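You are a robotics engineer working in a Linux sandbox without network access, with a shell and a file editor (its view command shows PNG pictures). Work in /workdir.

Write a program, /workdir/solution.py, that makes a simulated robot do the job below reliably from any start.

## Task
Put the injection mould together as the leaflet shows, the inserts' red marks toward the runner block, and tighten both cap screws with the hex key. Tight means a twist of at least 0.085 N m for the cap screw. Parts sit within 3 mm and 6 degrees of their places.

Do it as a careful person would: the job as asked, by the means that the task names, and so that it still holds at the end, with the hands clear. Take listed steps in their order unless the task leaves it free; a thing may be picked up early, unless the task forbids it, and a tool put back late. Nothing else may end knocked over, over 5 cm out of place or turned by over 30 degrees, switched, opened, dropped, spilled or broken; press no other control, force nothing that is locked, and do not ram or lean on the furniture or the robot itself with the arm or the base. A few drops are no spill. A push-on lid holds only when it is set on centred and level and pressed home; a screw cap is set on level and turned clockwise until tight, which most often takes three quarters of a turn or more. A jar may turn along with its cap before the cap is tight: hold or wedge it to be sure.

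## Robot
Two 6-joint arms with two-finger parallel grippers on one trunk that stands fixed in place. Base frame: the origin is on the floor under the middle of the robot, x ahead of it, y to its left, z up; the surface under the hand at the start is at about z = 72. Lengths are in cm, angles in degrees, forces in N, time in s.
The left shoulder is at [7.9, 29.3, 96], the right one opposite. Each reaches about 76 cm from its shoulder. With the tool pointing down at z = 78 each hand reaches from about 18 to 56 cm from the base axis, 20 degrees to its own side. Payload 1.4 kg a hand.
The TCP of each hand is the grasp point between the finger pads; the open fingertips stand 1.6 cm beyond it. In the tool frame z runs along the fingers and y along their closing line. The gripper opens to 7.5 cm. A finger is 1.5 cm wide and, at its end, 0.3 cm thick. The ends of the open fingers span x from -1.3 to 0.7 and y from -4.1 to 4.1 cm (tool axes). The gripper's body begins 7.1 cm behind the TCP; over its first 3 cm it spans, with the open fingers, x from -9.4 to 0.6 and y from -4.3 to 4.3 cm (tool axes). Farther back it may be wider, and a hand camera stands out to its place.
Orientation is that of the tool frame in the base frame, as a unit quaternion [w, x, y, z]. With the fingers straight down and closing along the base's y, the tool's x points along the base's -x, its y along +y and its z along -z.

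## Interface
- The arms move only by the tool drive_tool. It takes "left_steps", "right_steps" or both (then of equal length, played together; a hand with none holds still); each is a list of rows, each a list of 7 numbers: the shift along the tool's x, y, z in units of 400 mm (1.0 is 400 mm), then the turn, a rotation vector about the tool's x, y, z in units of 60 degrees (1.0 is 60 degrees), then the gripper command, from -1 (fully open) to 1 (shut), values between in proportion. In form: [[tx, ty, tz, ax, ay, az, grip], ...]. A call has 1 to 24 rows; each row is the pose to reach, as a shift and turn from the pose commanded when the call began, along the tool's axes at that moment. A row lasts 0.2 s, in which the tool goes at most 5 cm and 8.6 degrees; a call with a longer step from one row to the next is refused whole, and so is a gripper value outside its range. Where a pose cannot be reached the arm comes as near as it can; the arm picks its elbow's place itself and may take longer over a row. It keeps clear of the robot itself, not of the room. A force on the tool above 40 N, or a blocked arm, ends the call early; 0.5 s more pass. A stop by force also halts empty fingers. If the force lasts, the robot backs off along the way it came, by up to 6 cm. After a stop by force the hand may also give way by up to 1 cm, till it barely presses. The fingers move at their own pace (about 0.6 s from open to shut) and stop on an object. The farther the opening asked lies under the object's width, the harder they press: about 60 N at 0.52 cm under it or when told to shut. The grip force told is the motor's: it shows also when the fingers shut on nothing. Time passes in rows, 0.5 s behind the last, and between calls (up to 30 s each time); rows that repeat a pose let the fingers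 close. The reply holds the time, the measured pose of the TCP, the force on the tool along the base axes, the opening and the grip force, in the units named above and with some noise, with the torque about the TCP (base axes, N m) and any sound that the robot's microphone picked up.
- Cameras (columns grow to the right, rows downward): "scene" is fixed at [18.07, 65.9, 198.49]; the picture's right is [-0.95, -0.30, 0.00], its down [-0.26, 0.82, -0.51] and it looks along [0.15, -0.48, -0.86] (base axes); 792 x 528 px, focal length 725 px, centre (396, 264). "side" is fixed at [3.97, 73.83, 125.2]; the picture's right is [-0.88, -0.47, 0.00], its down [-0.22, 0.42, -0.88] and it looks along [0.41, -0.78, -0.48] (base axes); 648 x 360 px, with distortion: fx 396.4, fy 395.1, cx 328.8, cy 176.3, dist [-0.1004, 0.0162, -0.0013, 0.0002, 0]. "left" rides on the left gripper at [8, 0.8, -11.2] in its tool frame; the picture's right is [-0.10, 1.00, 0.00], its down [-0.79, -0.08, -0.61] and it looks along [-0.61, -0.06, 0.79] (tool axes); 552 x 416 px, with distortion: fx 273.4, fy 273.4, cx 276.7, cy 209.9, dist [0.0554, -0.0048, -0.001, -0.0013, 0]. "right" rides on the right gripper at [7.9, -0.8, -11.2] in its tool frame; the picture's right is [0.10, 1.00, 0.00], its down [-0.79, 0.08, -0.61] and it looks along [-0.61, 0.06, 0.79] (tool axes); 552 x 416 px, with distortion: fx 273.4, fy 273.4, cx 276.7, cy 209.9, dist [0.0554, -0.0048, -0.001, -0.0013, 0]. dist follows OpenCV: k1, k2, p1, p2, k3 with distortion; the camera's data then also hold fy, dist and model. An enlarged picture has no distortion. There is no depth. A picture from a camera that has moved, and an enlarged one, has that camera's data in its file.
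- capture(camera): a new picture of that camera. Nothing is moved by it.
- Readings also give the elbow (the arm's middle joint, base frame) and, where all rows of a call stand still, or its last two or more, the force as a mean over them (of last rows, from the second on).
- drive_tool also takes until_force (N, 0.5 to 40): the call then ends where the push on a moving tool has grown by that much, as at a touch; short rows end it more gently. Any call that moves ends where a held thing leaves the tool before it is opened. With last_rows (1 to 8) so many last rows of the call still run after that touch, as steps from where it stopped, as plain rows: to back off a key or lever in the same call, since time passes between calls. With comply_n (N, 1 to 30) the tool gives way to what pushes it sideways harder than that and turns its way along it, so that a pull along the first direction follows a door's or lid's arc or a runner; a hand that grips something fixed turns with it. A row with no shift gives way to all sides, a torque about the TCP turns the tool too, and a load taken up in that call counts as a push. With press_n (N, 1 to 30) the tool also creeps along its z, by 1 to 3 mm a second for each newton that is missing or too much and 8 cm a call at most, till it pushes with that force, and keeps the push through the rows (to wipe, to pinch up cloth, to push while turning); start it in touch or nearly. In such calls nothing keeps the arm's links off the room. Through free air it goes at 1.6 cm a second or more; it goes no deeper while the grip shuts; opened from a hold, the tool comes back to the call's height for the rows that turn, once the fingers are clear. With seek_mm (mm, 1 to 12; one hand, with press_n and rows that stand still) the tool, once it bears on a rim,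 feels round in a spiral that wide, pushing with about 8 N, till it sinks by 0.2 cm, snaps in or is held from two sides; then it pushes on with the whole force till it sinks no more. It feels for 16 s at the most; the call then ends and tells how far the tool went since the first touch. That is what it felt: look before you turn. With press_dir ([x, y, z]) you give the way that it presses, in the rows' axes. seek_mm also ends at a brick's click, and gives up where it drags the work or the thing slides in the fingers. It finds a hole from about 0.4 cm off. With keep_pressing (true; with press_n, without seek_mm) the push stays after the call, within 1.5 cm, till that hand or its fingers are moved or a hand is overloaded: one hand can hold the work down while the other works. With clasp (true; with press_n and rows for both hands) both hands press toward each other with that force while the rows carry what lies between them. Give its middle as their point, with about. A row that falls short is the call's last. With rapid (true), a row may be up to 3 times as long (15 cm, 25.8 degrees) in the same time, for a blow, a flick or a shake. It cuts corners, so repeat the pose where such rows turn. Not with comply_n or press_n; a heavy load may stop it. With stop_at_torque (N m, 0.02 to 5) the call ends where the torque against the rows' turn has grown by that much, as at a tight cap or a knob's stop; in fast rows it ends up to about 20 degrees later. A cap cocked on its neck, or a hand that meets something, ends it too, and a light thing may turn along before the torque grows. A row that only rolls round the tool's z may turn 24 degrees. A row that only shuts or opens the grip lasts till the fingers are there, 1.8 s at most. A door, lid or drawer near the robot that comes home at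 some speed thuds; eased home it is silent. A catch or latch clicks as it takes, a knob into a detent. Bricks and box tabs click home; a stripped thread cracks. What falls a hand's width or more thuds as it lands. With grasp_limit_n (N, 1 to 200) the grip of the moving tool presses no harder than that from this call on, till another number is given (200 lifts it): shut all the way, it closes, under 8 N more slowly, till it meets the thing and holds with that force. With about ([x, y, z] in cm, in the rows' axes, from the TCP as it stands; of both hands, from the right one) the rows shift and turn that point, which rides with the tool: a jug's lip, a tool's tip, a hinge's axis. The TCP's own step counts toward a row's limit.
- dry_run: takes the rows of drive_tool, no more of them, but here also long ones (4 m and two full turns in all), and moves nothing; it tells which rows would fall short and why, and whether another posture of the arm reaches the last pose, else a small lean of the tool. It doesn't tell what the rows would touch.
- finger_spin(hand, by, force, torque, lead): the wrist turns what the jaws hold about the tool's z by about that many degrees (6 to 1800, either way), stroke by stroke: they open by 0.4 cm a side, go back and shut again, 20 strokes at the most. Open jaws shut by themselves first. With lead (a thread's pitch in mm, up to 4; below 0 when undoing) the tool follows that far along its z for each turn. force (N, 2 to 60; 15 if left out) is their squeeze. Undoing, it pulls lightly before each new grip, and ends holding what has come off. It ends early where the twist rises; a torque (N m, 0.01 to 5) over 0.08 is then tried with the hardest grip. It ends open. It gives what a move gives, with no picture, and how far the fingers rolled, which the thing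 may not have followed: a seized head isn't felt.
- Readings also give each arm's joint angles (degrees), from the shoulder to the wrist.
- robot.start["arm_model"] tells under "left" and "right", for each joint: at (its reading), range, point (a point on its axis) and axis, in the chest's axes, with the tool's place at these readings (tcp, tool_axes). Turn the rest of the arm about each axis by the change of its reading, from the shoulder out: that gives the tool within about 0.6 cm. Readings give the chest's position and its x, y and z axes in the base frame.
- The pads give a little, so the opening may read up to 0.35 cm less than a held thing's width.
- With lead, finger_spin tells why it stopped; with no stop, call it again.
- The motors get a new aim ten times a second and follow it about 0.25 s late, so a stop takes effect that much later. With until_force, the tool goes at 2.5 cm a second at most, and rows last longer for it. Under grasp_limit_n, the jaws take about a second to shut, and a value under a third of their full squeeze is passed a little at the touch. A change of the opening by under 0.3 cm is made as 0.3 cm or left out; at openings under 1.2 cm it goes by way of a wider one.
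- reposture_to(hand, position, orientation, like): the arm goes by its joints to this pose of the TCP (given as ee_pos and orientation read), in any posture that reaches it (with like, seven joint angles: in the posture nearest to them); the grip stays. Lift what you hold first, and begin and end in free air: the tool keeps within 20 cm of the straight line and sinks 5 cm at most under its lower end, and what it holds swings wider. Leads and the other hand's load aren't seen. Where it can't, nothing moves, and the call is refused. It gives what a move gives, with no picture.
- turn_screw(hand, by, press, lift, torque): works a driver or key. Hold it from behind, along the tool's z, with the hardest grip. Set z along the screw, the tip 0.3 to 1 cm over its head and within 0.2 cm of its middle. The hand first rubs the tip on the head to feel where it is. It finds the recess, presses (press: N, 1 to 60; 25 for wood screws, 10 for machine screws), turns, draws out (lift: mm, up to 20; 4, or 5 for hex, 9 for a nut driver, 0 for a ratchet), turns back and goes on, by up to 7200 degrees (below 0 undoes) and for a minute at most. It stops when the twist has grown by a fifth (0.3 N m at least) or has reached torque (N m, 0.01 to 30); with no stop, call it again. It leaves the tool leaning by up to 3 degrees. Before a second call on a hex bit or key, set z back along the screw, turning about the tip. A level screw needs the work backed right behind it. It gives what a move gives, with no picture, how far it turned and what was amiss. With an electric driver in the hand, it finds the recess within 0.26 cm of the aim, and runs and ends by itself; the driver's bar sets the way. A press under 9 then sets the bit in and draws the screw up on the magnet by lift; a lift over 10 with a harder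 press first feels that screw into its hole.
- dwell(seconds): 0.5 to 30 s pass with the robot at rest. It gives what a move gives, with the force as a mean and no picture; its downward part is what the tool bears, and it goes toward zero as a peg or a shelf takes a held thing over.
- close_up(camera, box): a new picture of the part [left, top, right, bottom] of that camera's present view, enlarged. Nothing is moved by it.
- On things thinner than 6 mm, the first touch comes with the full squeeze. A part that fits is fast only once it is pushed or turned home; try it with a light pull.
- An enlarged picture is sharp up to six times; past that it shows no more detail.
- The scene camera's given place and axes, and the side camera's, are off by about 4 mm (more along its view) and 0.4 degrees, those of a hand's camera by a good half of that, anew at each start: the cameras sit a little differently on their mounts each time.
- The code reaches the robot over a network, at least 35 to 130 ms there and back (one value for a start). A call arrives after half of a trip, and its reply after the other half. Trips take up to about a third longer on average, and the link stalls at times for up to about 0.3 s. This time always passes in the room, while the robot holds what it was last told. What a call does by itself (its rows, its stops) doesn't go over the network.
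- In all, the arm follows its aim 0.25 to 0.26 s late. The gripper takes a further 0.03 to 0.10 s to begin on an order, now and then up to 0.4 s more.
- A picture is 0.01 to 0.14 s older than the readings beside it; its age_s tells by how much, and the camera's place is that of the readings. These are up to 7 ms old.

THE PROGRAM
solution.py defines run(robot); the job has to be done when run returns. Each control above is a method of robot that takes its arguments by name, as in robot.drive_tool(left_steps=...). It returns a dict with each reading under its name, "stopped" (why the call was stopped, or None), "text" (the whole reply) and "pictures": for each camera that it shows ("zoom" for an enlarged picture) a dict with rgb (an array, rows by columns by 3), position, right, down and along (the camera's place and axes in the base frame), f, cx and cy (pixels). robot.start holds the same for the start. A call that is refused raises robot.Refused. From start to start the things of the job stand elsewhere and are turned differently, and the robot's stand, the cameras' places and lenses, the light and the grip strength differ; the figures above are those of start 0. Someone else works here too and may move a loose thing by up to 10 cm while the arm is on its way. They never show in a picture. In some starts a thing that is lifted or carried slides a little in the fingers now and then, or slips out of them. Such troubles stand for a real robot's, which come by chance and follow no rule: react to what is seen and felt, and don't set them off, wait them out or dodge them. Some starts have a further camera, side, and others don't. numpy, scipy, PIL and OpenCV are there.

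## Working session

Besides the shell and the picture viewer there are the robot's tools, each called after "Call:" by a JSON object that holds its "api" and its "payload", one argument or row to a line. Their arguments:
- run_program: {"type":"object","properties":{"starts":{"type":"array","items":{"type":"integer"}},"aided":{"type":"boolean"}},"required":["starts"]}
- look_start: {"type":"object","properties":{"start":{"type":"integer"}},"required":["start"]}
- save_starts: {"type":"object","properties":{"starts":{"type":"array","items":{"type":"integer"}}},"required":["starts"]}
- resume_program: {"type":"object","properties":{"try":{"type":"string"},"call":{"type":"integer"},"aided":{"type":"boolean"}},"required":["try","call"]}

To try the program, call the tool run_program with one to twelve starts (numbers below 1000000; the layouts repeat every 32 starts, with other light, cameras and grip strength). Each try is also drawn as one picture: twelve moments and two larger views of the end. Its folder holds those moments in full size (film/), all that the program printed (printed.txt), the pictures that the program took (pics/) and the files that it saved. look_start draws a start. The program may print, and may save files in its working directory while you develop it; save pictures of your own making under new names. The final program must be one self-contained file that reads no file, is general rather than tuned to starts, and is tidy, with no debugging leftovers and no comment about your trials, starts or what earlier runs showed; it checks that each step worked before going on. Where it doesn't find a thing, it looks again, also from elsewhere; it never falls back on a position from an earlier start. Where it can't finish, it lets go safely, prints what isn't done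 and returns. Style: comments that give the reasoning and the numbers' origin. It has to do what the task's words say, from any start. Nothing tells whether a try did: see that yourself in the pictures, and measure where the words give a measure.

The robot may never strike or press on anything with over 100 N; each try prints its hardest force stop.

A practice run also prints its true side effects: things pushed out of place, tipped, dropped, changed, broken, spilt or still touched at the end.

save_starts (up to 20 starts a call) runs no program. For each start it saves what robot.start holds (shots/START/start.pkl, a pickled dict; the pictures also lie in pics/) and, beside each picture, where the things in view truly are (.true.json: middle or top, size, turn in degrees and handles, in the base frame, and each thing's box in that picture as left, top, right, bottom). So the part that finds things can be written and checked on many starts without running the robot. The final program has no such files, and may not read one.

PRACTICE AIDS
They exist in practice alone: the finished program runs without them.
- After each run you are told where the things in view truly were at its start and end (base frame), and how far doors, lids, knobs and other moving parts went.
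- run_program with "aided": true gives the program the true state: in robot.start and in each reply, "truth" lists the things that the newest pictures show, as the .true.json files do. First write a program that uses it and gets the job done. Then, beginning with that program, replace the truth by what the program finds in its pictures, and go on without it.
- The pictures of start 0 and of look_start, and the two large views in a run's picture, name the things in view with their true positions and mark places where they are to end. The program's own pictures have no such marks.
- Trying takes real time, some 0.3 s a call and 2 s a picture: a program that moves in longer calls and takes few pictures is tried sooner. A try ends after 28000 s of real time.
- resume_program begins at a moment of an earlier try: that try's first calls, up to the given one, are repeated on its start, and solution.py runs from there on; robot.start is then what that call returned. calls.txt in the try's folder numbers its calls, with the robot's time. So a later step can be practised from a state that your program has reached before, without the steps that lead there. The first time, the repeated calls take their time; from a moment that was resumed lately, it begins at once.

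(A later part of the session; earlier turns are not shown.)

```bash
cd /workdir && wc -l src/*.py dev/*.py && cat src/00_head.py src/10_geometry.py src/20_shapes.py
```

```text
     8 src/00_head.py
   224 src/10_geometry.py
   149 src/20_shapes.py
   125 src/25_kinds.py
   215 src/30_vision.py
   261 src/40_arm.py
    89 src/45_room.py
   100 src/47_plan.py
   109 src/50_bench.py
   241 src/55_finding.py
   198 src/60_handling.py
    22 dev/c1.py
    34 dev/c2.py
    26 dev/c3.py
     9 dev/c4.py
     5 dev/ed.py
    35 dev/exp.py
    17 dev/fk0.py
    51 dev/kin.py
    15 dev/lag.py
    22 dev/lag2.py
    23 dev/lag3.py
    23 dev/lib.py
    15 dev/m1.py
    29 dev/m2.py
    30 dev/m3.py
    27 dev/m4.py
    26 dev/m5.py
    96 dev/par.py
    86 dev/rec.py
     9 dev/sh.py
    25 dev/t_plan.py
    47 dev/util.py
  2391 total
"""Puts the injection mould together and tightens its two cap screws."""
import functools
import itertools

import cv2
import numpy as np
from scipy.spatial import ConvexHull
from scipy.spatial.transform import Rotation
# ---------------------------------------------------------------- geometry
# Lengths are in cm and angles in degrees. A pose is a 4 x 4 matrix; a twist
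# is a shift and a rotation vector, six numbers.

RAD = np.pi / 180
X, Y, Z = np.eye(3)
DOWN = np.diag([-1.0, 1.0, -1.0])   # fingers down, camera toward the robot


def norm(v):
    return float(np.linalg.norm(v))


def unit(v):
    v = np.asarray(v, float)
    return v / (np.linalg.norm(v, axis=-1, keepdims=True) + 1e-12)


def rot(vector):
    return cv2.Rodrigues(np.asarray(vector, float) * RAD)[0]


def rotvec(R):
    skew = np.array([R[2, 1] - R[1, 2], R[0, 2] - R[2, 0], R[1, 0] - R[0, 1]]) / 2
    angle = np.arctan2(norm(skew), (np.trace(R) - 1) / 2)
    return unit(skew) * angle / RAD if angle < 3 else Rotation.from_matrix(R).as_rotvec() / RAD


def pose(R=None, p=(0, 0, 0)):
    T = np.eye(4)
    T[:3, 3] = p
    if R is not None:
        T[:3, :3] = R
    return T


def shift(*p):
    return pose(None, p if len(p) == 3 else p[0])


def turn(vector):
    return pose(rot(vector))


def inv(T):
    return pose(T[:3, :3].T, -T[:3, :3].T @ T[:3, 3])


def at(T, points):
    return np.asarray(points, float) @ T[:3, :3].T + T[:3, 3]


def from_twist(v):
    return pose(rot(v[3:]), v[:3])


def twist(T):
    return np.r_[T[:3, 3], rotvec(T[:3, :3])]


def carried(covariance, T):
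    """The covariance of a twist in one frame, in another frame in which that one lies at T."""
    A = np.kron(np.eye(2), T[:3, :3])
    A[:3, 3:] = np.cross(T[:3, 3], T[:3, :3].T).T * RAD
    return A @ covariance @ A.T


def spread(*sigmas):
    return np.diag(np.array(sigmas, float) ** 2)


def angle_between(a, b):
    return float(np.arctan2(norm(np.cross(a, b)), np.dot(a, b)) / RAD)


def swing(a, b):
    """The least rotation that takes direction a to direction b."""
    axis = np.cross(a, b)
    if norm(axis) < 1e-9:
        axis = np.cross(a, X if abs(a[0]) < 0.9 else Y)
    return rot(unit(axis) * angle_between(a, b))


def turn_about(point, R):
    return pose(R, point - R @ point)


def heading(v):
    return float(np.arctan2(v[1], v[0]) / RAD)


def wrap(angle, period=360):
    return (angle + period / 2) % period - period / 2


def weights(*sigmas):
    return np.diag(1 / np.array(sigmas, float) ** 2)


def circle(radius, z=0.0, centre=(0, 0), n=12):
    a = np.arange(n) * 2 * np.pi / n
    return np.c_[centre[0] + radius * np.cos(a), centre[1] + radius * np.sin(a), np.full(n, z)]


class Solid:
    """A convex body, kept as its faces (outward normal, offset) and a ball that holds it."""

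    def __init__(self, corners):
        self.corners = np.asarray(corners, float)
        self.faces = np.unique(ConvexHull(self.corners).equations.round(5), axis=0)
        self.centre = (self.corners.min(0) + self.corners.max(0)) / 2
        self.radius = np.linalg.norm(self.corners - self.centre, axis=1).max()

    def clearance(self, points):
        """Distance of each point from the body (too small off its edges), below 0 inside."""
        return (points @ self.faces[:, :3].T + self.faces[:, 3]).max(-1)

    def hides(self, points, eye, margin):
        a = points @ self.faces[:, :3].T + self.faces[:, 3] - margin
        b = self.faces[:, :3] @ eye + self.faces[:, 3] - margin
        t = a / np.where(np.abs(a - b) < 1e-9, 1e-9, a - b)
        enter = np.where((a > 0) & (b <= 0), t, 0).max(1)
        leave = np.where((a <= 0) & (b > 0), t, 1).min(1)
        return (enter < leave) & ~((a > 0) & (b > 0)).any(1)


def box(x, y, z):
    return Solid(list(itertools.product(x, y, z)))


class Crowd:
    """Many solids at their poses, for measuring many points' distances from them at once."""

    def __init__(self, placed):
        faces = [solid.faces @ inv(T) for solid, T in placed]
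        self.firsts = np.cumsum([0] + [len(f) for f in faces[:-1]])
        self.faces = np.concatenate(faces).astype(np.float32)

    def clearance(self, points):
        beyond = self.faces[:, :3] @ points.T.astype(np.float32) + self.faces[:, 3:]
        return np.maximum.reduceat(beyond, self.firsts).min(0)


class Shape:
    """What a camera can see of a thing: sample points along its edges, the sides
    of its round parts, and the solids that hide other things or are in a hand's way.

    An edge point has a tangent, an outward direction, and a shade: 1 where the
    inner side is known to be the darker, -1 the lighter, 0 where light decides.
    """

    def __init__(self):
        self.edges = np.zeros((0, 11))
        self.rods = []
        self.solids = []

    def add(self, points, tangents, outward, shade, step):
        n = len(points)
        self.edges = np.r_[self.edges, np.c_[points, np.broadcast_to(tangents, (n, 3)),
                                             np.broadcast_to(outward, (n, 3)),
                                             np.full(n, shade), np.full(n, step)]]
        return self

    def line(self, a, b, outward, shade=0):
        a, b = np.asarray(a, float), np.asarray(b, float)
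        n = max(2, int(norm(b - a) / 0.07))
        points = a + np.outer((np.arange(n) + 1) / (n + 1), b - a)
        return self.add(points, unit(b - a), outward, shade, norm(b - a) / n)

    def outline(self, corners, shade=0):
        corners = np.asarray(corners, float)
        for a, b in zip(corners, np.roll(corners, -1, 0)):
            away, along = (a + b) / 2 - corners.mean(0), unit(b - a)
            self.line(a, b, unit(away - along * (away @ along)), shade)
        return self

    def rectangle(self, x, y, z, shade=0):
        return self.outline([(x[0], y[0], z), (x[1], y[0], z), (x[1], y[1], z), (x[0], y[1], z)], shade)

    def rim(self, radius, z, centre=(0, 0), shade=1):
        n = int(np.clip(radius * 110, 24, 120))
        outward = circle(1.0, n=n)
        return self.add(circle(radius, z, centre, n), np.cross(Z, outward), outward, shade,
                        2 * np.pi * radius / n)

    def block(self, x, y, z, all_edges=False, solid=True, shade=0):
        self.rectangle(x, y, z[1], shade)
        if all_edges:
            self.rectangle(x, y, z[0])
            for a, b in itertools.product(x, y):
                self.line((a, b, z[0]), (a, b, z[1]), unit([a - np.mean(x), b - np.mean(y), 0]))
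        if solid:
            self.solids.append(box(x, y, z))
        return self

    def rod(self, radius, a, b, shade=0, solid=True):
        a, b = np.asarray(a, float), np.asarray(b, float)
        self.rods.append((radius, a, b, shade))
        if solid:
            section = circle(radius) @ swing(Z, unit(b - a)).T
            self.solids.append(Solid(np.r_[section + a, section + b]))
        return self

    def seen_from(self, eye):
        """All edge points, with the outlines that the round parts show to this eye."""
        sides = Shape()
        for radius, a, b, shade in self.rods:
            axis = unit(b - a)
            toward = eye - a - axis * ((eye - a) @ axis)
            c = radius / max(norm(toward), radius * 1.01)
            for side in (-1, 1):
                outward = c * unit(toward) + side * np.sqrt(1 - c * c) * np.cross(axis, unit(toward))
                sides.line(a + radius * outward, b + radius * outward, outward, shade)
        return np.r_[self.edges, sides.edges]


class Body:
    """A shape at a pose. It hides what lies behind it or within the margin of its outline."""

    def __init__(self, shape, T, margin=0.08):
        self.shape, self.T, self.margin = shape, T, margin
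        self.seen = 0          # edge points that were in view in the last fit
        self.length = 0.0      # of the edges that they stand for
        self.match = 0.0       # the share of them that lay on an edge of the picture
# ---------------------------------------------------------------- the things
# The station's frame has its origin on the mat under the middle of the bolster, y along
# the bolster (to the robot's left) and z up. Sizes were measured in enlarged pictures.
# A part's own frame has its origin in the middle of the face that goes down in the mould.

TABLE = -0.8                 # the mat is this thick
MAT_X, MAT_Y = (-16.0, 16.9), (-43.0, 43.0)
BOLSTER_TOP, POCKET_FLOOR, INSERT_TOP, PLATE_TOP = 2.8, 1.6, 4.0, 5.4
PILLAR_HOLES = [(x, y) for x in (1.6, -1.6) for y in (-9.0, 9.0)]
CORE_HOLES = [(x, y) for x in (0.85, -0.85) for y in (-4.3, 4.3)]
SCREW_HOLES = [(0.0, -7.0), (0.0, 7.0)]
PIN_RACK_HOLES = [(2.0, 25.1 + 3.6 * k) for k in range(5)]
PILLAR_RACK_HOLES = [(9.5, 25.5 + 4.5 * k) for k in range(4)]
SCREW_RACK_HOLES = [(-7.5, -22.17), (-7.5, -26.0)]
PIN_RACK_TOP, PILLAR_RACK_TOP, SCREW_RACK_TOP = 1.4, 2.18, 2.56
HOLE_FLOOR = 0.4             # of the holes in the racks and in the bolster


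def span(half, middle=0.0):
    return middle - half, middle + half


def mat_shape():
    shape = Shape().block(MAT_X, MAT_Y, (TABLE, 0), all_edges=True)
    shape.solids.append(box(span(60), span(90), (TABLE - 5, TABLE)))
    return shape


def racks_shape():
    shape = Shape()
    for x, y, top in [((0.7, 3.3), (23.3, 41.3), PIN_RACK_TOP), ((8.0, 11.0), (23.5, 41.0), PILLAR_RACK_TOP),
                      ((-9.1, -5.9), (-32.7, -20.36), SCREW_RACK_TOP),
                      ((-1.65, 3.55), (-34.52, -32.52), 1.32), ((-1.65, 0.73), (-27.0, -26.0), 1.32)]:
        shape.block(x, y, (0, top), all_edges=True, shade=-1)
    for centre in PIN_RACK_HOLES:
        shape.rim(0.455, PIN_RACK_TOP, centre)
    for centre in SCREW_RACK_HOLES:
        shape.rim(0.35, SCREW_RACK_TOP, centre)
    return shape


def bolster_shape():
    shape = Shape().block(span(4.5), span(11.5), (0, BOLSTER_TOP), all_edges=True, solid=False)
    for centre in PILLAR_HOLES:
        shape.rim(0.615, BOLSTER_TOP, centre)
    for centre in SCREW_HOLES:
        shape.rim(0.3, BOLSTER_TOP, centre)
    for y in (span(2.14, -3.6), span(1.14), span(2.14, 3.6)):
        shape.rectangle(span(2.14), y, BOLSTER_TOP)
    shape.rim(0.415, POCKET_FLOOR)
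    # The floor, and the walls round and between the pockets.
    shape.solids += [box(span(4.5), span(11.5), (0, POCKET_FLOOR))]
    for side in (-1, 1):
        for x, y in [((2.14 * side, 4.5 * side), span(11.5)), (span(2.14), (5.74 * side, 11.5 * side)),
                     (span(2.14), (1.14 * side, 1.46 * side))]:
            shape.solids.append(box(x, y, (POCKET_FLOOR, BOLSTER_TOP)))
    return shape


def pin_shape(radius, length, chamfer):
    shape = Shape().rod(radius, (0, 0, chamfer), (0, 0, length - chamfer))
    for z, inward in ((0, chamfer), (length, -chamfer)):
        shape.rim(radius - chamfer, z, shade=0).rim(radius, z + inward, shade=0)
    return shape


def insert_shape():
    """The red marks lie on the side toward -x."""
    shape = Shape().block(span(2.1), span(2.1), (0.11, 2.4), all_edges=True)
    for side in (-1, 1):
        shape.rim(0.42, 2.2, (0.7, 0.85 * side), shade=0)
        shape.rectangle((-2.08, -1.71), (0.4 * side, 1.6 * side), 2.42)
    shape.solids = [box(span(2.1), span(2.1), (0, 2.2)), box((-2.1, -1.7), span(2.1), (0, 2.4))]
    return shape


def runner_shape():
    shape = Shape().block(span(1.1), span(2.1), (0.08, 2.4), all_edges=True)
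    shape.solids = [box(span(1.1), span(2.1), (0, 2.4))]
    for x, y in itertools.product((-1, 1), span(0.23)):      # the groove across its top
        shape.line((0.45 * x, y, 2.4), (1.1 * x, y, 2.4), Y).line((1.1 * x, y, 2.4), (1.1 * x, y, 2.2), Y)
        shape.line((1.1 * x, y, 2.2), (1.1 * x, 0, 2.2), Z)
    return shape.rim(0.46, 2.4).rim(0.46, 0)


def plate_shape():
    shape = Shape().block(span(2.8), span(10.5), (0, 1.4), all_edges=True)
    for radius, centres in ((0.65, PILLAR_HOLES), (0.475, CORE_HOLES), (0.335, SCREW_HOLES), (0.615, [(0, 0)])):
        for centre in centres:
            shape.rim(radius, 1.4, centre, shade=0)
    return shape


def screw_shape():
    shape = Shape().rod(0.28, (0, 0, 0.1), (0, 0, 3.1), 1).rod(0.5, (0, 0, 3.1), (0, 0, 3.66), 1)
    return shape.rim(0.22, 0).rim(0.5, 3.1).rim(0.47, 3.7)


def bush_shape():
    shape = Shape().rod(0.6, (0, 0, 0.1), (0, 0, 1.4)).rod(1.3, (0, 0, 1.4), (0, 0, 2.68))
    for radius, z in ((0.5, 0), (1.3, 1.4), (1.3, 2.68), (1.18, 2.8), (0.67, 2.8)):
        shape.rim(radius, z, shade=0)
    return shape


def ring_shape():
    shape = Shape().rod(2.4, (0, 0, 0), (0, 0, 1.1), 1, solid=False)
    shape.rim(2.4, 0).rim(2.4, 1.1).rim(1.33, 0, shade=-1).rim(1.33, 1.1, shade=0)
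    inner, outer = circle(1.36), circle(2.4)
    for k in range(12):
        wedge = np.r_[inner[[k - 1, k]], outer[[k - 1, k]]]
        shape.solids.append(Solid(np.r_[wedge, wedge + 1.1 * Z]))
    return shape


KEY_LENGTH, KEY_ARM = 9.26, 3.34      # to the middle of the bend, from either end


def key_shape():
    """The long arm stands on the origin; the short one points along +x."""
    shape = Shape().rod(0.27, (0, 0, 0), (0, 0, KEY_LENGTH - 0.7), 1)
    shape.rod(0.27, (0.7, 0, KEY_LENGTH), (KEY_ARM, 0, KEY_LENGTH), 1).rim(0.27, 0)
    section = circle(0.27, n=6)[:, [2, 1, 0]] + (KEY_ARM, 0, KEY_LENGTH)
    shape.outline(section, 1).solids.append(box((-0.2, 0.7), span(0.25), (KEY_LENGTH - 0.7, KEY_LENGTH + 0.2)))
    return shape


# One finger in the tool's axes: (x, z) round its face, and its thickness there.
FINGER_TIP = [(0.6, 1.6, 0.3), (-0.5, 1.6, 0.3), (-1.4, 0.7, 0.45), (-2.66, -1.13, 0.77), (0.6, -1.13, 0.77)]
FINGER_ROOT = [(0.6, -1.13, 0.77), (-2.66, -1.13, 0.77), (-5.1, -3.5, 1.75), (-7, -4.5, 2.2), (0.6, -6.1, 2.9), (-7, -6.1, 2.4)]


@functools.lru_cache(None)
def hand_shape(opening):
    """The fingers at an opening, and the gripper's body as far as the hand's camera sees it."""
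    shape = Shape()
    for side in (-1, 1):
        def point(x, z, thickness=0.0):
            return x, side * (opening / 2 + thickness), z
        for piece in (FINGER_TIP, FINGER_ROOT):
            shape.solids.append(Solid([point(*p) for p in piece] + [point(*p[:2]) for p in piece]))
        outer = [point(0.58, 1.4, 0.33), point(0.6, -1.13, 0.77), point(0.6, -3.5, 1.75)]
        inner = [point(0.4, 1.61), point(-0.5, 1.61), point(-1.39, 0.7), point(-3.05, -1.7)]
        for points, outward in ((outer, side * Y), (inner, -side * Y)):
                shape.line(a, b, outward, 1)
        shape.line(point(0.58, 1.6, 0.03), point(0.58, 1.6, 0.2), Z, 1)
    shape.solids += [box((-9.4, 0.9), span(5.5), (-10, -5.3))]
    return shape
```

```bash
cd /workdir && cat src/25_kinds.py src/30_vision.py
```

```text
# ---------------------------------------------------------------- how each kind is held and laid down

class Grasp:
    """A tool pose G in a part's frame: the point `pad` of the tool meets the part's axis at
    `height`. A lean above 0 lowers the gripper's body, one below 0 its camera. Cost weighs
    the grasp in a plan, and `mould` is what is added for fitting the part with it."""

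    def __init__(self, width, height, pad=(0, 0, 1.1), yaw=0, lean=0, cost=0.0, mould=None, about=np.eye(4)):
        self.G = about @ pose(rot(yaw * Z) @ rot(lean * Y) @ DOWN, height * Z) @ inv(shift(pad))
        self.width, self.cost = width, cost
        self.mould = (lean / 14) ** 2 if mould is None else mould


NEVER = 1e3


class Kind:
    """Turns are the moves that leave the part as it was; rests the ways in which it can be laid
    down, and falls further ones in which it may be found; homes its places in the racks."""

    def __init__(self, name, shape, turns, grasps, weight, rests=(np.eye(4),), falls=(), homes=()):
        self.name, self.shape, self.grasps, self.weight, self.rests, self.homes = name, shape, grasps, weight, rests, homes
        self.turns = np.array(turns)
        self.round = len(turns) > 4
        corners = np.concatenate([s.corners for s in shape.solids])
        self.points = np.r_[corners[::1 + len(corners) // 50], shape.edges[::30, :3]]
        self.middle = (corners.min(0) + corners.max(0)) / 2
        self.radius = np.linalg.norm(corners - self.middle, axis=1).max()
        self.skin = np.concatenate([np.linspace(a, b, int(norm(b - a) / 0.3) + 2) for s in shape.solids
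                                    for a, b in s.corners[ConvexHull(s.corners).simplices[:, :2]]])
        # Every way of lying on a level top, in turns that move no point by over 0.45 cm.
        lies = []
        for rest in (*rests, *falls):
            alike = np.isclose((rest @ self.turns)[:, 2, :3], rest[2, :3], atol=0.01).all(1).sum()
            count = 1 if alike > 4 else max(int(14 * self.radius), 30) // alike
            lies += [turn(360 / alike * k / count * Z) @ rest for k in range(count)]
        self.lies = np.array(lies)


def about_axis(count):
    return [turn(360 * k / count * Z) for k in range(count)]


def lying(radius, length, slope=0.0):
    """A rod laid down, its foot toward +x."""
    return shift(0, 0, radius) @ turn((slope - 90) * Y) @ shift(0, 0, -length / 2)


def rod_grasps(radius, length, top):
    """Top is the height at which a rod is held that is to be stood up. The hand can lean 50
    degrees toward the camera's side and 40 the other way before it meets the table: together a
    quarter turn. The fingers' front corners then reach to 0.1 cm over the table."""
    width, reach = 2 * radius, radius - 0.1
    corner = (0.6 - 0.77 * reach, 0, 1.6 - 0.64 * reach)
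    return [Grasp(width, top, corner, lean=40, cost=1, mould=4)] + \
           [Grasp(width, length * 0.6 if top > 3 else length / 2, (0, 0, 1.6 - reach), lean=lean, mould=NEVER) for lean in (90, -90)]


def pin_kind(name, radius, length, chamfer, depth, weight, holes=()):
    """Depth is how far the fingers reach down a pin that stands."""
    standing = [Grasp(2 * radius, length - depth + 0.5, lean=lean) for lean in (0, 12, 25, -15, -30, -45)]
    flip = turn_about(length / 2 * Z, rot(180 * Y))
    return Kind(name, pin_shape(radius, length, chamfer), about_axis(24) + [flip @ S for S in about_axis(24)],
                standing + rod_grasps(radius, length, length - 0.45), weight,
                [np.eye(4), lying(radius, length)], homes=[shift(*hole, HOLE_FLOOR) for hole in holes])


def block_grasps(widths, yaws, mould=0.0):
    """From above, with the fingertips clear of the bolster when the block is home; and
    slantwise over an edge, to turn it over."""
    grasps = [Grasp(widths[yaw // 90 % 2], 1.9, yaw=yaw, lean=lean, mould=(lean / 10) ** 2 + mould * (yaw // 90 % 2))
              for yaw in yaws for lean in (0, 15, -15, -30)]
    for yaw, lean in itertools.product(yaws, (40, 130, -140, -50)):
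        across = widths[1 - yaw // 90 % 2] / 2
        edge = np.sign(np.sin(lean * RAD)) * (across - 0.6), 0, 1.2 + 0.6 * np.sign(np.cos(lean * RAD))
        grasps.append(Grasp(widths[yaw // 90 % 2], 0, lean=lean, cost=1, mould=NEVER, about=turn(yaw * Z) @ shift(edge)))
    return grasps


def on_sides(half, axis):
    return [shift(0, 0, half) @ turn(90 * way * axis) @ shift(0, 0, -1.2) for way in (1, -1)]


def upside_down(height):
    return shift(0, 0, height) @ turn(180 * Y)


LEANS = (0, 15, -15, -28, -40)
# Weights are those of steel, brass and copper of these sizes.
BRASS = pin_kind("brass sprue pin", 0.4, 3.4, 0.1, 1.0, 0.15, PIN_RACK_HOLES)
CORE = pin_kind("core pin", 0.4, 2.6, 0.1, 0.9, 0.1)
PILLAR = pin_kind("guide pillar", 0.6, 5.6, 0.15, 1.8, 0.5, PILLAR_RACK_HOLES)
RUNNER = Kind("runner block", runner_shape(), about_axis(2), block_grasps((4.2, 2.2), (0, 90)), 1.8,
              [np.eye(4), on_sides(1.1, Y)[0]], [upside_down(2.4), on_sides(2.1, X)[0]])
# In the mould the runner block leaves no room for a finger on the red side.
INSERT = Kind("cavity insert", insert_shape(), about_axis(1), block_grasps((4.2, 4.2), (0, 90, 180, 270), NEVER), 3.2,
              [np.eye(4), *on_sides(2.1, Y)], [upside_down(2.4), *on_sides(2.1, X)])
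PLATE = Kind("mould plate", plate_shape(), about_axis(2),
             [Grasp(5.6, 0.75 + abs(lean) / 200, yaw=90, lean=lean) for lean in LEANS], 8.0)
SCREW = Kind("cap screw", screw_shape(), about_axis(24),
             rod_grasps(0.5, 3.7, 3.4) + [Grasp(1.0, 3.4, (0, 0, 1.35), lean=lean) for lean in (0, 15, -15)], 0.1,
             [lying(0.39, 3.7, -4)])
BUSH = Kind("sprue bush", bush_shape(), about_axis(24), [Grasp(2.6, 2.2, lean=lean) for lean in LEANS], 0.6,
            homes=[shift(-7.5, -30.5, SCREW_RACK_TOP - 1.4)])
RING = Kind("locating ring", ring_shape(), about_axis(24),
            [Grasp(4.8, 0.7 + abs(lean) / 200, lean=lean) for lean in LEANS], 1.0)
KEY_HOME = pose(np.array([X, Z, -Y]).T, (-0.67, -24.23, 1.6))
KEY = Kind("hex key", key_shape(), about_axis(1), [], 0.25, [lying(0.27, KEY_LENGTH) @ turn(90 * way * Z) for way in (1, -1)],
           homes=[KEY_HOME])
PARTS = [BRASS, RUNNER] + [INSERT] * 2 + [CORE] * 4 + [PILLAR] * 4 + [PLATE] + [SCREW] * 2 + [BUSH, RING, KEY]


class Part(Body):
    """T is None while it isn't known where the part is; doubt is T's covariance."""

    def __init__(self, kind, T=None):
        super().__init__(kind.shape, T)
        self.kind, self.doubt = kind, spread(0.1, 0.1, 0.05, 1, 1, 1)
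        self.fitted = self.lost = False

    def middle(self):
        return at(self.T, self.kind.middle)

    def points(self):
        return at(self.T, self.kind.points)
# ---------------------------------------------------------------- fitting shapes to a picture

class View:
    """A picture with its lens and the camera's pose T (x right, y down, z along the view)."""

    def __init__(self, picture, T=None):
        self.rgb = np.ascontiguousarray(picture["rgb"])
        self.height, self.width = self.rgb.shape[:2]
        self.f = np.array([picture["f"], picture.get("fy", picture["f"])], float)
        self.centre = np.array([picture["cx"], picture["cy"]], float) - 0.5   # to pixel indices
        self.dist = np.array(picture.get("dist", [0] * 5), float)
        self.T = given_pose(picture) if T is None else T
        self.smooth = cv2.GaussianBlur(self.rgb.astype(np.float32), (0, 0), 0.7)
        grey = self.rgb[::2].mean(2, dtype=np.float32)
        self.grain = 0.3 + 0.6 * float(np.median(np.abs(grey[:, 2:] - grey[:, :-2])))
        self.hiders = []       # bodies that ride with the camera, posed in its axes

    def pixels(self, local):
        x, y = (local[:, :2] / np.maximum(local[:, 2:], 0.5)).T
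        k1, k2, p1, p2, _ = self.dist
        r2 = x * x + y * y
        gain = 1 + np.minimum(r2, 3) * (k1 + k2 * np.minimum(r2, 3))
        return np.c_[x * gain + 2 * p1 * x * y + p2 * (r2 + 2 * x * x),
                     y * gain + p1 * (r2 + 2 * y * y) + 2 * p2 * x * y] * self.f + self.centre

    def project(self, points):
        return self.pixels(at(inv(self.T), np.atleast_2d(points)))

    def inside(self, uv, border=0):
        return ((uv > border) & (uv < np.array([self.width, self.height]) - 1 - border)).all(-1)

    def rays(self, uv):
        K = np.array([[self.f[0], 0, self.centre[0]], [0, self.f[1], self.centre[1]], [0, 0, 1]])
        flat = cv2.undistortPoints(np.asarray(uv, float).reshape(-1, 1, 2), K, self.dist).reshape(-1, 2)
        return unit(np.c_[flat, np.ones(len(flat))] @ self.T[:3, :3].T)

    def on_level(self, uv, z):
        """Where the rays through these pixels meet the level z."""
        rays = self.rays(uv)
        return self.T[:3, 3] + rays * ((z - self.T[2, 3]) / np.minimum(rays[:, 2], -0.02))[:, None]

    def scale(self, point):
        """Pixels per cm at a point."""
        return self.f[0] / max(at(inv(self.T), point)[2], 1.0)

    def hidden(self, points, bodies, own=None):
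        """Which points are hidden behind bodies, or behind what rides with the camera."""
        hidden = np.zeros(len(points), bool)
        placed = [(b, b.T) for b in bodies] + [(b, self.T @ b.T) for b in self.hiders]
        rays = unit(points - self.T[:3, 3])
        for body, T in placed:
            margin = -0.025 if body is own else body.margin
            back = inv(T)
            for solid in body.shape.solids:
                centre = at(T, solid.centre) - self.T[:3, 3]
                near = ~hidden & (centre @ centre - (rays @ centre) ** 2 < (solid.radius + abs(margin)) ** 2)
                if near.any():
                    hidden[near] = solid.hides(at(back, points[near]), at(back, self.T[:3, 3]), margin)
        return hidden

    def sample(self, uv, image=None):
        uv = uv.astype(np.float32)
        return cv2.remap(self.smooth if image is None else image, uv[..., 0], uv[..., 1],
                         cv2.INTER_LINEAR, borderMode=cv2.BORDER_REPLICATE)


def given_pose(picture):
    axes = np.array([picture["right"], picture["down"], picture["along"]], float).T
    u, _, vt = np.linalg.svd(axes)
    return pose(u @ vt, picture["position"])


class Outline:
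    """The edge points of one body that a view shows, some four pixels apart."""

    def __init__(self, view, body, others, most=450):
        self.view, self.body = view, body
        self.edges = body.shape.seen_from(at(inv(body.T), view.T[:3, 3]))
        self.locate()
        keep = view.inside(self.uv, 3) & (self.local[:, 2] > 1)
        self.spacing = spacing = max(4.0, self.length[keep].sum() / (1.5 * most))
        travelled = np.floor(np.cumsum(np.where(keep, np.minimum(self.length, spacing), 0)) / spacing)
        keep &= np.diff(travelled, prepend=-1) > 0
        self.edges = self.edges[keep]
        if len(self.edges):
            self.edges = self.edges[~view.hidden(at(body.T, self.edges[:, :3]), [body] + others, body)]
        self.locate()

    def locate(self):
        view, E = self.view, self.edges
        self.T = inv(view.T) @ self.body.T
        self.local = at(self.T, E[:, :3])
        self.uv = view.pixels(self.local)
        along = (view.pixels(self.local + 0.01 * E[:, 3:6] @ self.T[:3, :3].T) - self.uv) * 100
        out = view.pixels(self.local + 0.01 * E[:, 6:9] @ self.T[:3, :3].T) - self.uv
        self.length = np.linalg.norm(along, axis=1) * E[:, 10]
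        self.along = unit(along)
        self.normal = np.c_[self.along[:, 1], -self.along[:, 0]]
        self.normal *= np.where((self.normal * out).sum(1) < 0, -1, 1)[:, None]
        self.origin, self.direction = self.uv, self.normal

    def search(self, reach):
        """Finds the picture's edges across each point, to a fraction of a pixel."""
        self.locate()
        steps = np.arange(-reach - 2, reach + 3)
        grid = self.uv[:, None] + steps[:, None] * self.normal[:, None]
        profile = sum(self.view.sample(grid + k * self.along[:, None]) for k in (-1.3, 0, 1.3)) / 3
        slope = (profile[:, 2:] - profile[:, :-2]) / 2
        size = np.sqrt((slope ** 2).mean(2))
        left, mid, right = size[:, :-2], size[:, 1:-1], size[:, 2:]
        self.offsets = steps[2:-2] + 0.5 * (left - right) / np.minimum(left - 2 * mid + right, -1e-6)
        # Shadows and reflections change slowly; a true edge stands out of the grain
        # and is a few per cent of the brightness at least.
        floor = 0.8 * self.view.grain + 0.012 * profile[:, 2:-2].mean(2)
        self.strength = np.where((mid >= left) & (mid > right), np.clip(1 - floor / (mid + 1e-6), 0, 1), 0)
        self.strength *= np.where(slope[:, 1:-1].sum(2) * self.edges[:, 9:10] < 0, 0.1, 1)

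    def residuals(self, width):
        """Distance (pixels) of each point to its likeliest edge, and the trust in it."""
        self.T = inv(self.view.T) @ self.body.T
        self.local = at(self.T, self.edges[:, :3])
        moved = ((self.view.pixels(self.local) - self.origin) * self.direction).sum(1)
        gaps = self.offsets - moved[:, None]
        trust = self.strength / (1 + (gaps / width) ** 2) ** 2
        best = (np.arange(len(gaps)), trust.argmax(1))
        return gaps[best], trust[best]

    def slopes(self):
        """How a twist of the camera, and one of the body, moves each point across its edge."""
        x, y, z = self.local.T
        nx, ny = (self.direction * self.view.f).T
        g = np.c_[nx / z, ny / z, -(nx * x + ny * y) / z ** 2]
        own = g @ self.T[:3, :3]
        return -np.c_[g, np.cross(self.local, g) * RAD], np.c_[own, np.cross(self.edges[:, :3], own) * RAD]


def edge_response(view, level):
    """The picture's slopes at 1 / level of its size, each cut to a length of about one."""
    small = cv2.resize(view.smooth, None, fx=1 / level, fy=1 / level, interpolation=cv2.INTER_AREA)
    small = cv2.GaussianBlur(np.log(small + 25), (0, 0), 0.8)
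    gx, gy = (cv2.Sobel(small, cv2.CV_32F, *d, scale=1 / 8) for d in ((1, 0), (0, 1)))
    channel = (gx * gx + gy * gy).argmax(2)[..., None]
    g = np.dstack([np.take_along_axis(d, channel, 2) for d in (gx, gy)])
    return g / (np.linalg.norm(g, axis=2, keepdims=True) + 0.03)


def best_shift(view, outlines, reach, response=None):
    """The shift in the picture, up to reach pixels, that lays the outlines best on
    its edges, and the mean response there."""
    level = int(np.clip(round(reach / 12), 1, 4))
    response = edge_response(view, level) if response is None else response
    every = max(1, sum(len(o.uv) for o in outlines) // 250)
    uv, normal, shade = (np.concatenate(v)[::every] for v in zip(*[(o.uv, o.normal, o.edges[:, 9]) for o in outlines]))
    if len(uv) < 6:
        return np.zeros(2), 0.0
    n = int(reach / level) + 1
    padded = np.pad(response, ((n + 1, n + 1), (n + 1, n + 1), (0, 0)))
    total = np.zeros((2 * n + 1, 2 * n + 1), np.float32)
    for (u, v), direction, sign in zip(np.round((uv + 0.5) / level + 0.5).astype(int), normal.astype(np.float32), shade):
        across = padded[v:v + 2 * n + 1, u:u + 2 * n + 1] @ direction
        total += (np.abs(across) if sign == 0 else np.maximum(across * sign, 0)) ** 2
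    grid = np.arange(-n, n + 1)
    v, u = np.unravel_index((total * (1 - 0.12 * np.add.outer(grid ** 2, grid ** 2) / n ** 2)).argmax(), total.shape)
    return np.array([u - n, v - n], float) * level, float(total[v, u]) / len(uv)


def fit(view, bodies, mover, expected, tie, others=(), reach=8):
    """Moves the mover (the view, or the one body) till the bodies' edges lie on the picture's.
    Tie is the inverse covariance of its expected pose; others only hide things. Returns what
    the picture alone says of that pose, as an inverse covariance."""
    for distance in [d for d in (reach, reach // 2) if d > 4] + [4, 3]:
        if distance in (reach, 4):
            outlines = [Outline(view, b, [o for o in list(bodies) + list(others) if o is not b]) for b in bodies]
            outlines = [o for o in outlines if len(o.edges)]
        for outline in outlines:
            outline.search(distance)
        for width in np.geomspace(0.7 * distance, max(0.8, 0.25 * distance), 4):
            H, g = np.zeros((6, 6)), -tie @ twist(inv(expected) @ mover.T)
            for outline in outlines:
                gaps, trust = outline.residuals(width)
                J = outline.slopes()[0 if mover is view else 1]
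                # Neighbours along an edge err together: each counts as a pixel off.
                trusted = J.T * trust / max(1.0, 0.5 * width) ** 2
                H += trusted @ J
                g += trusted @ gaps
            mover.T = mover.T @ from_twist(np.linalg.solve(H + tie, g))
    for body in bodies:
        body.seen, body.match, body.length = 0, 0.0, 0.0
    for outline in outlines:
        gaps, trust = outline.residuals(3.0)
        outline.good = (np.abs(gaps) < 1.3) & (trust > 0.25)
        outline.body.seen, outline.body.match = len(gaps), float(outline.good.mean())
        outline.body.length = len(gaps) * outline.spacing / view.scale(outline.body.T[:3, 3])
    view.outlines = outlines
    return H


def align(view, bodies, covariance, others, camera=False):
    """Fits the camera (with camera=True) to bodies of known place, or else the one body
    given, from a guess that is uncertain by this covariance. Returns the number of edge
    points that found their edge, their share, and what the picture tells of the camera."""
    mover = view if camera else bodies[0]
    outlines = [Outline(view, b, [o for o in bodies + others if o is not b]) for b in bodies]
    outlines = [o for o in outlines if len(o.edges)]
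    if sum(len(o.edges) for o in outlines) < 10:
        return 0, 0.0, None
    J = np.concatenate([o.slopes()[0 if camera else 1] for o in outlines])
    reach = 4 + 2.5 * np.sqrt(((J @ covariance) * J).sum(1).max())     # pixels, two and a half sigmas
    expected, tie = mover.T, np.linalg.inv(covariance)
    if reach > 10:
        gaps = np.concatenate([o.normal for o in outlines]) @ best_shift(view, outlines, min(reach, 140))[0]
        mover.T = expected @ from_twist(np.linalg.solve(J.T @ J / 20 + tie, J.T @ gaps / 20))
    information = fit(view, bodies, mover, expected, tie, others, int(min(reach, 14)))
    good = sum(b.seen * b.match for b in bodies)
    return good, good / max(1, sum(b.seen for b in bodies)), information
```

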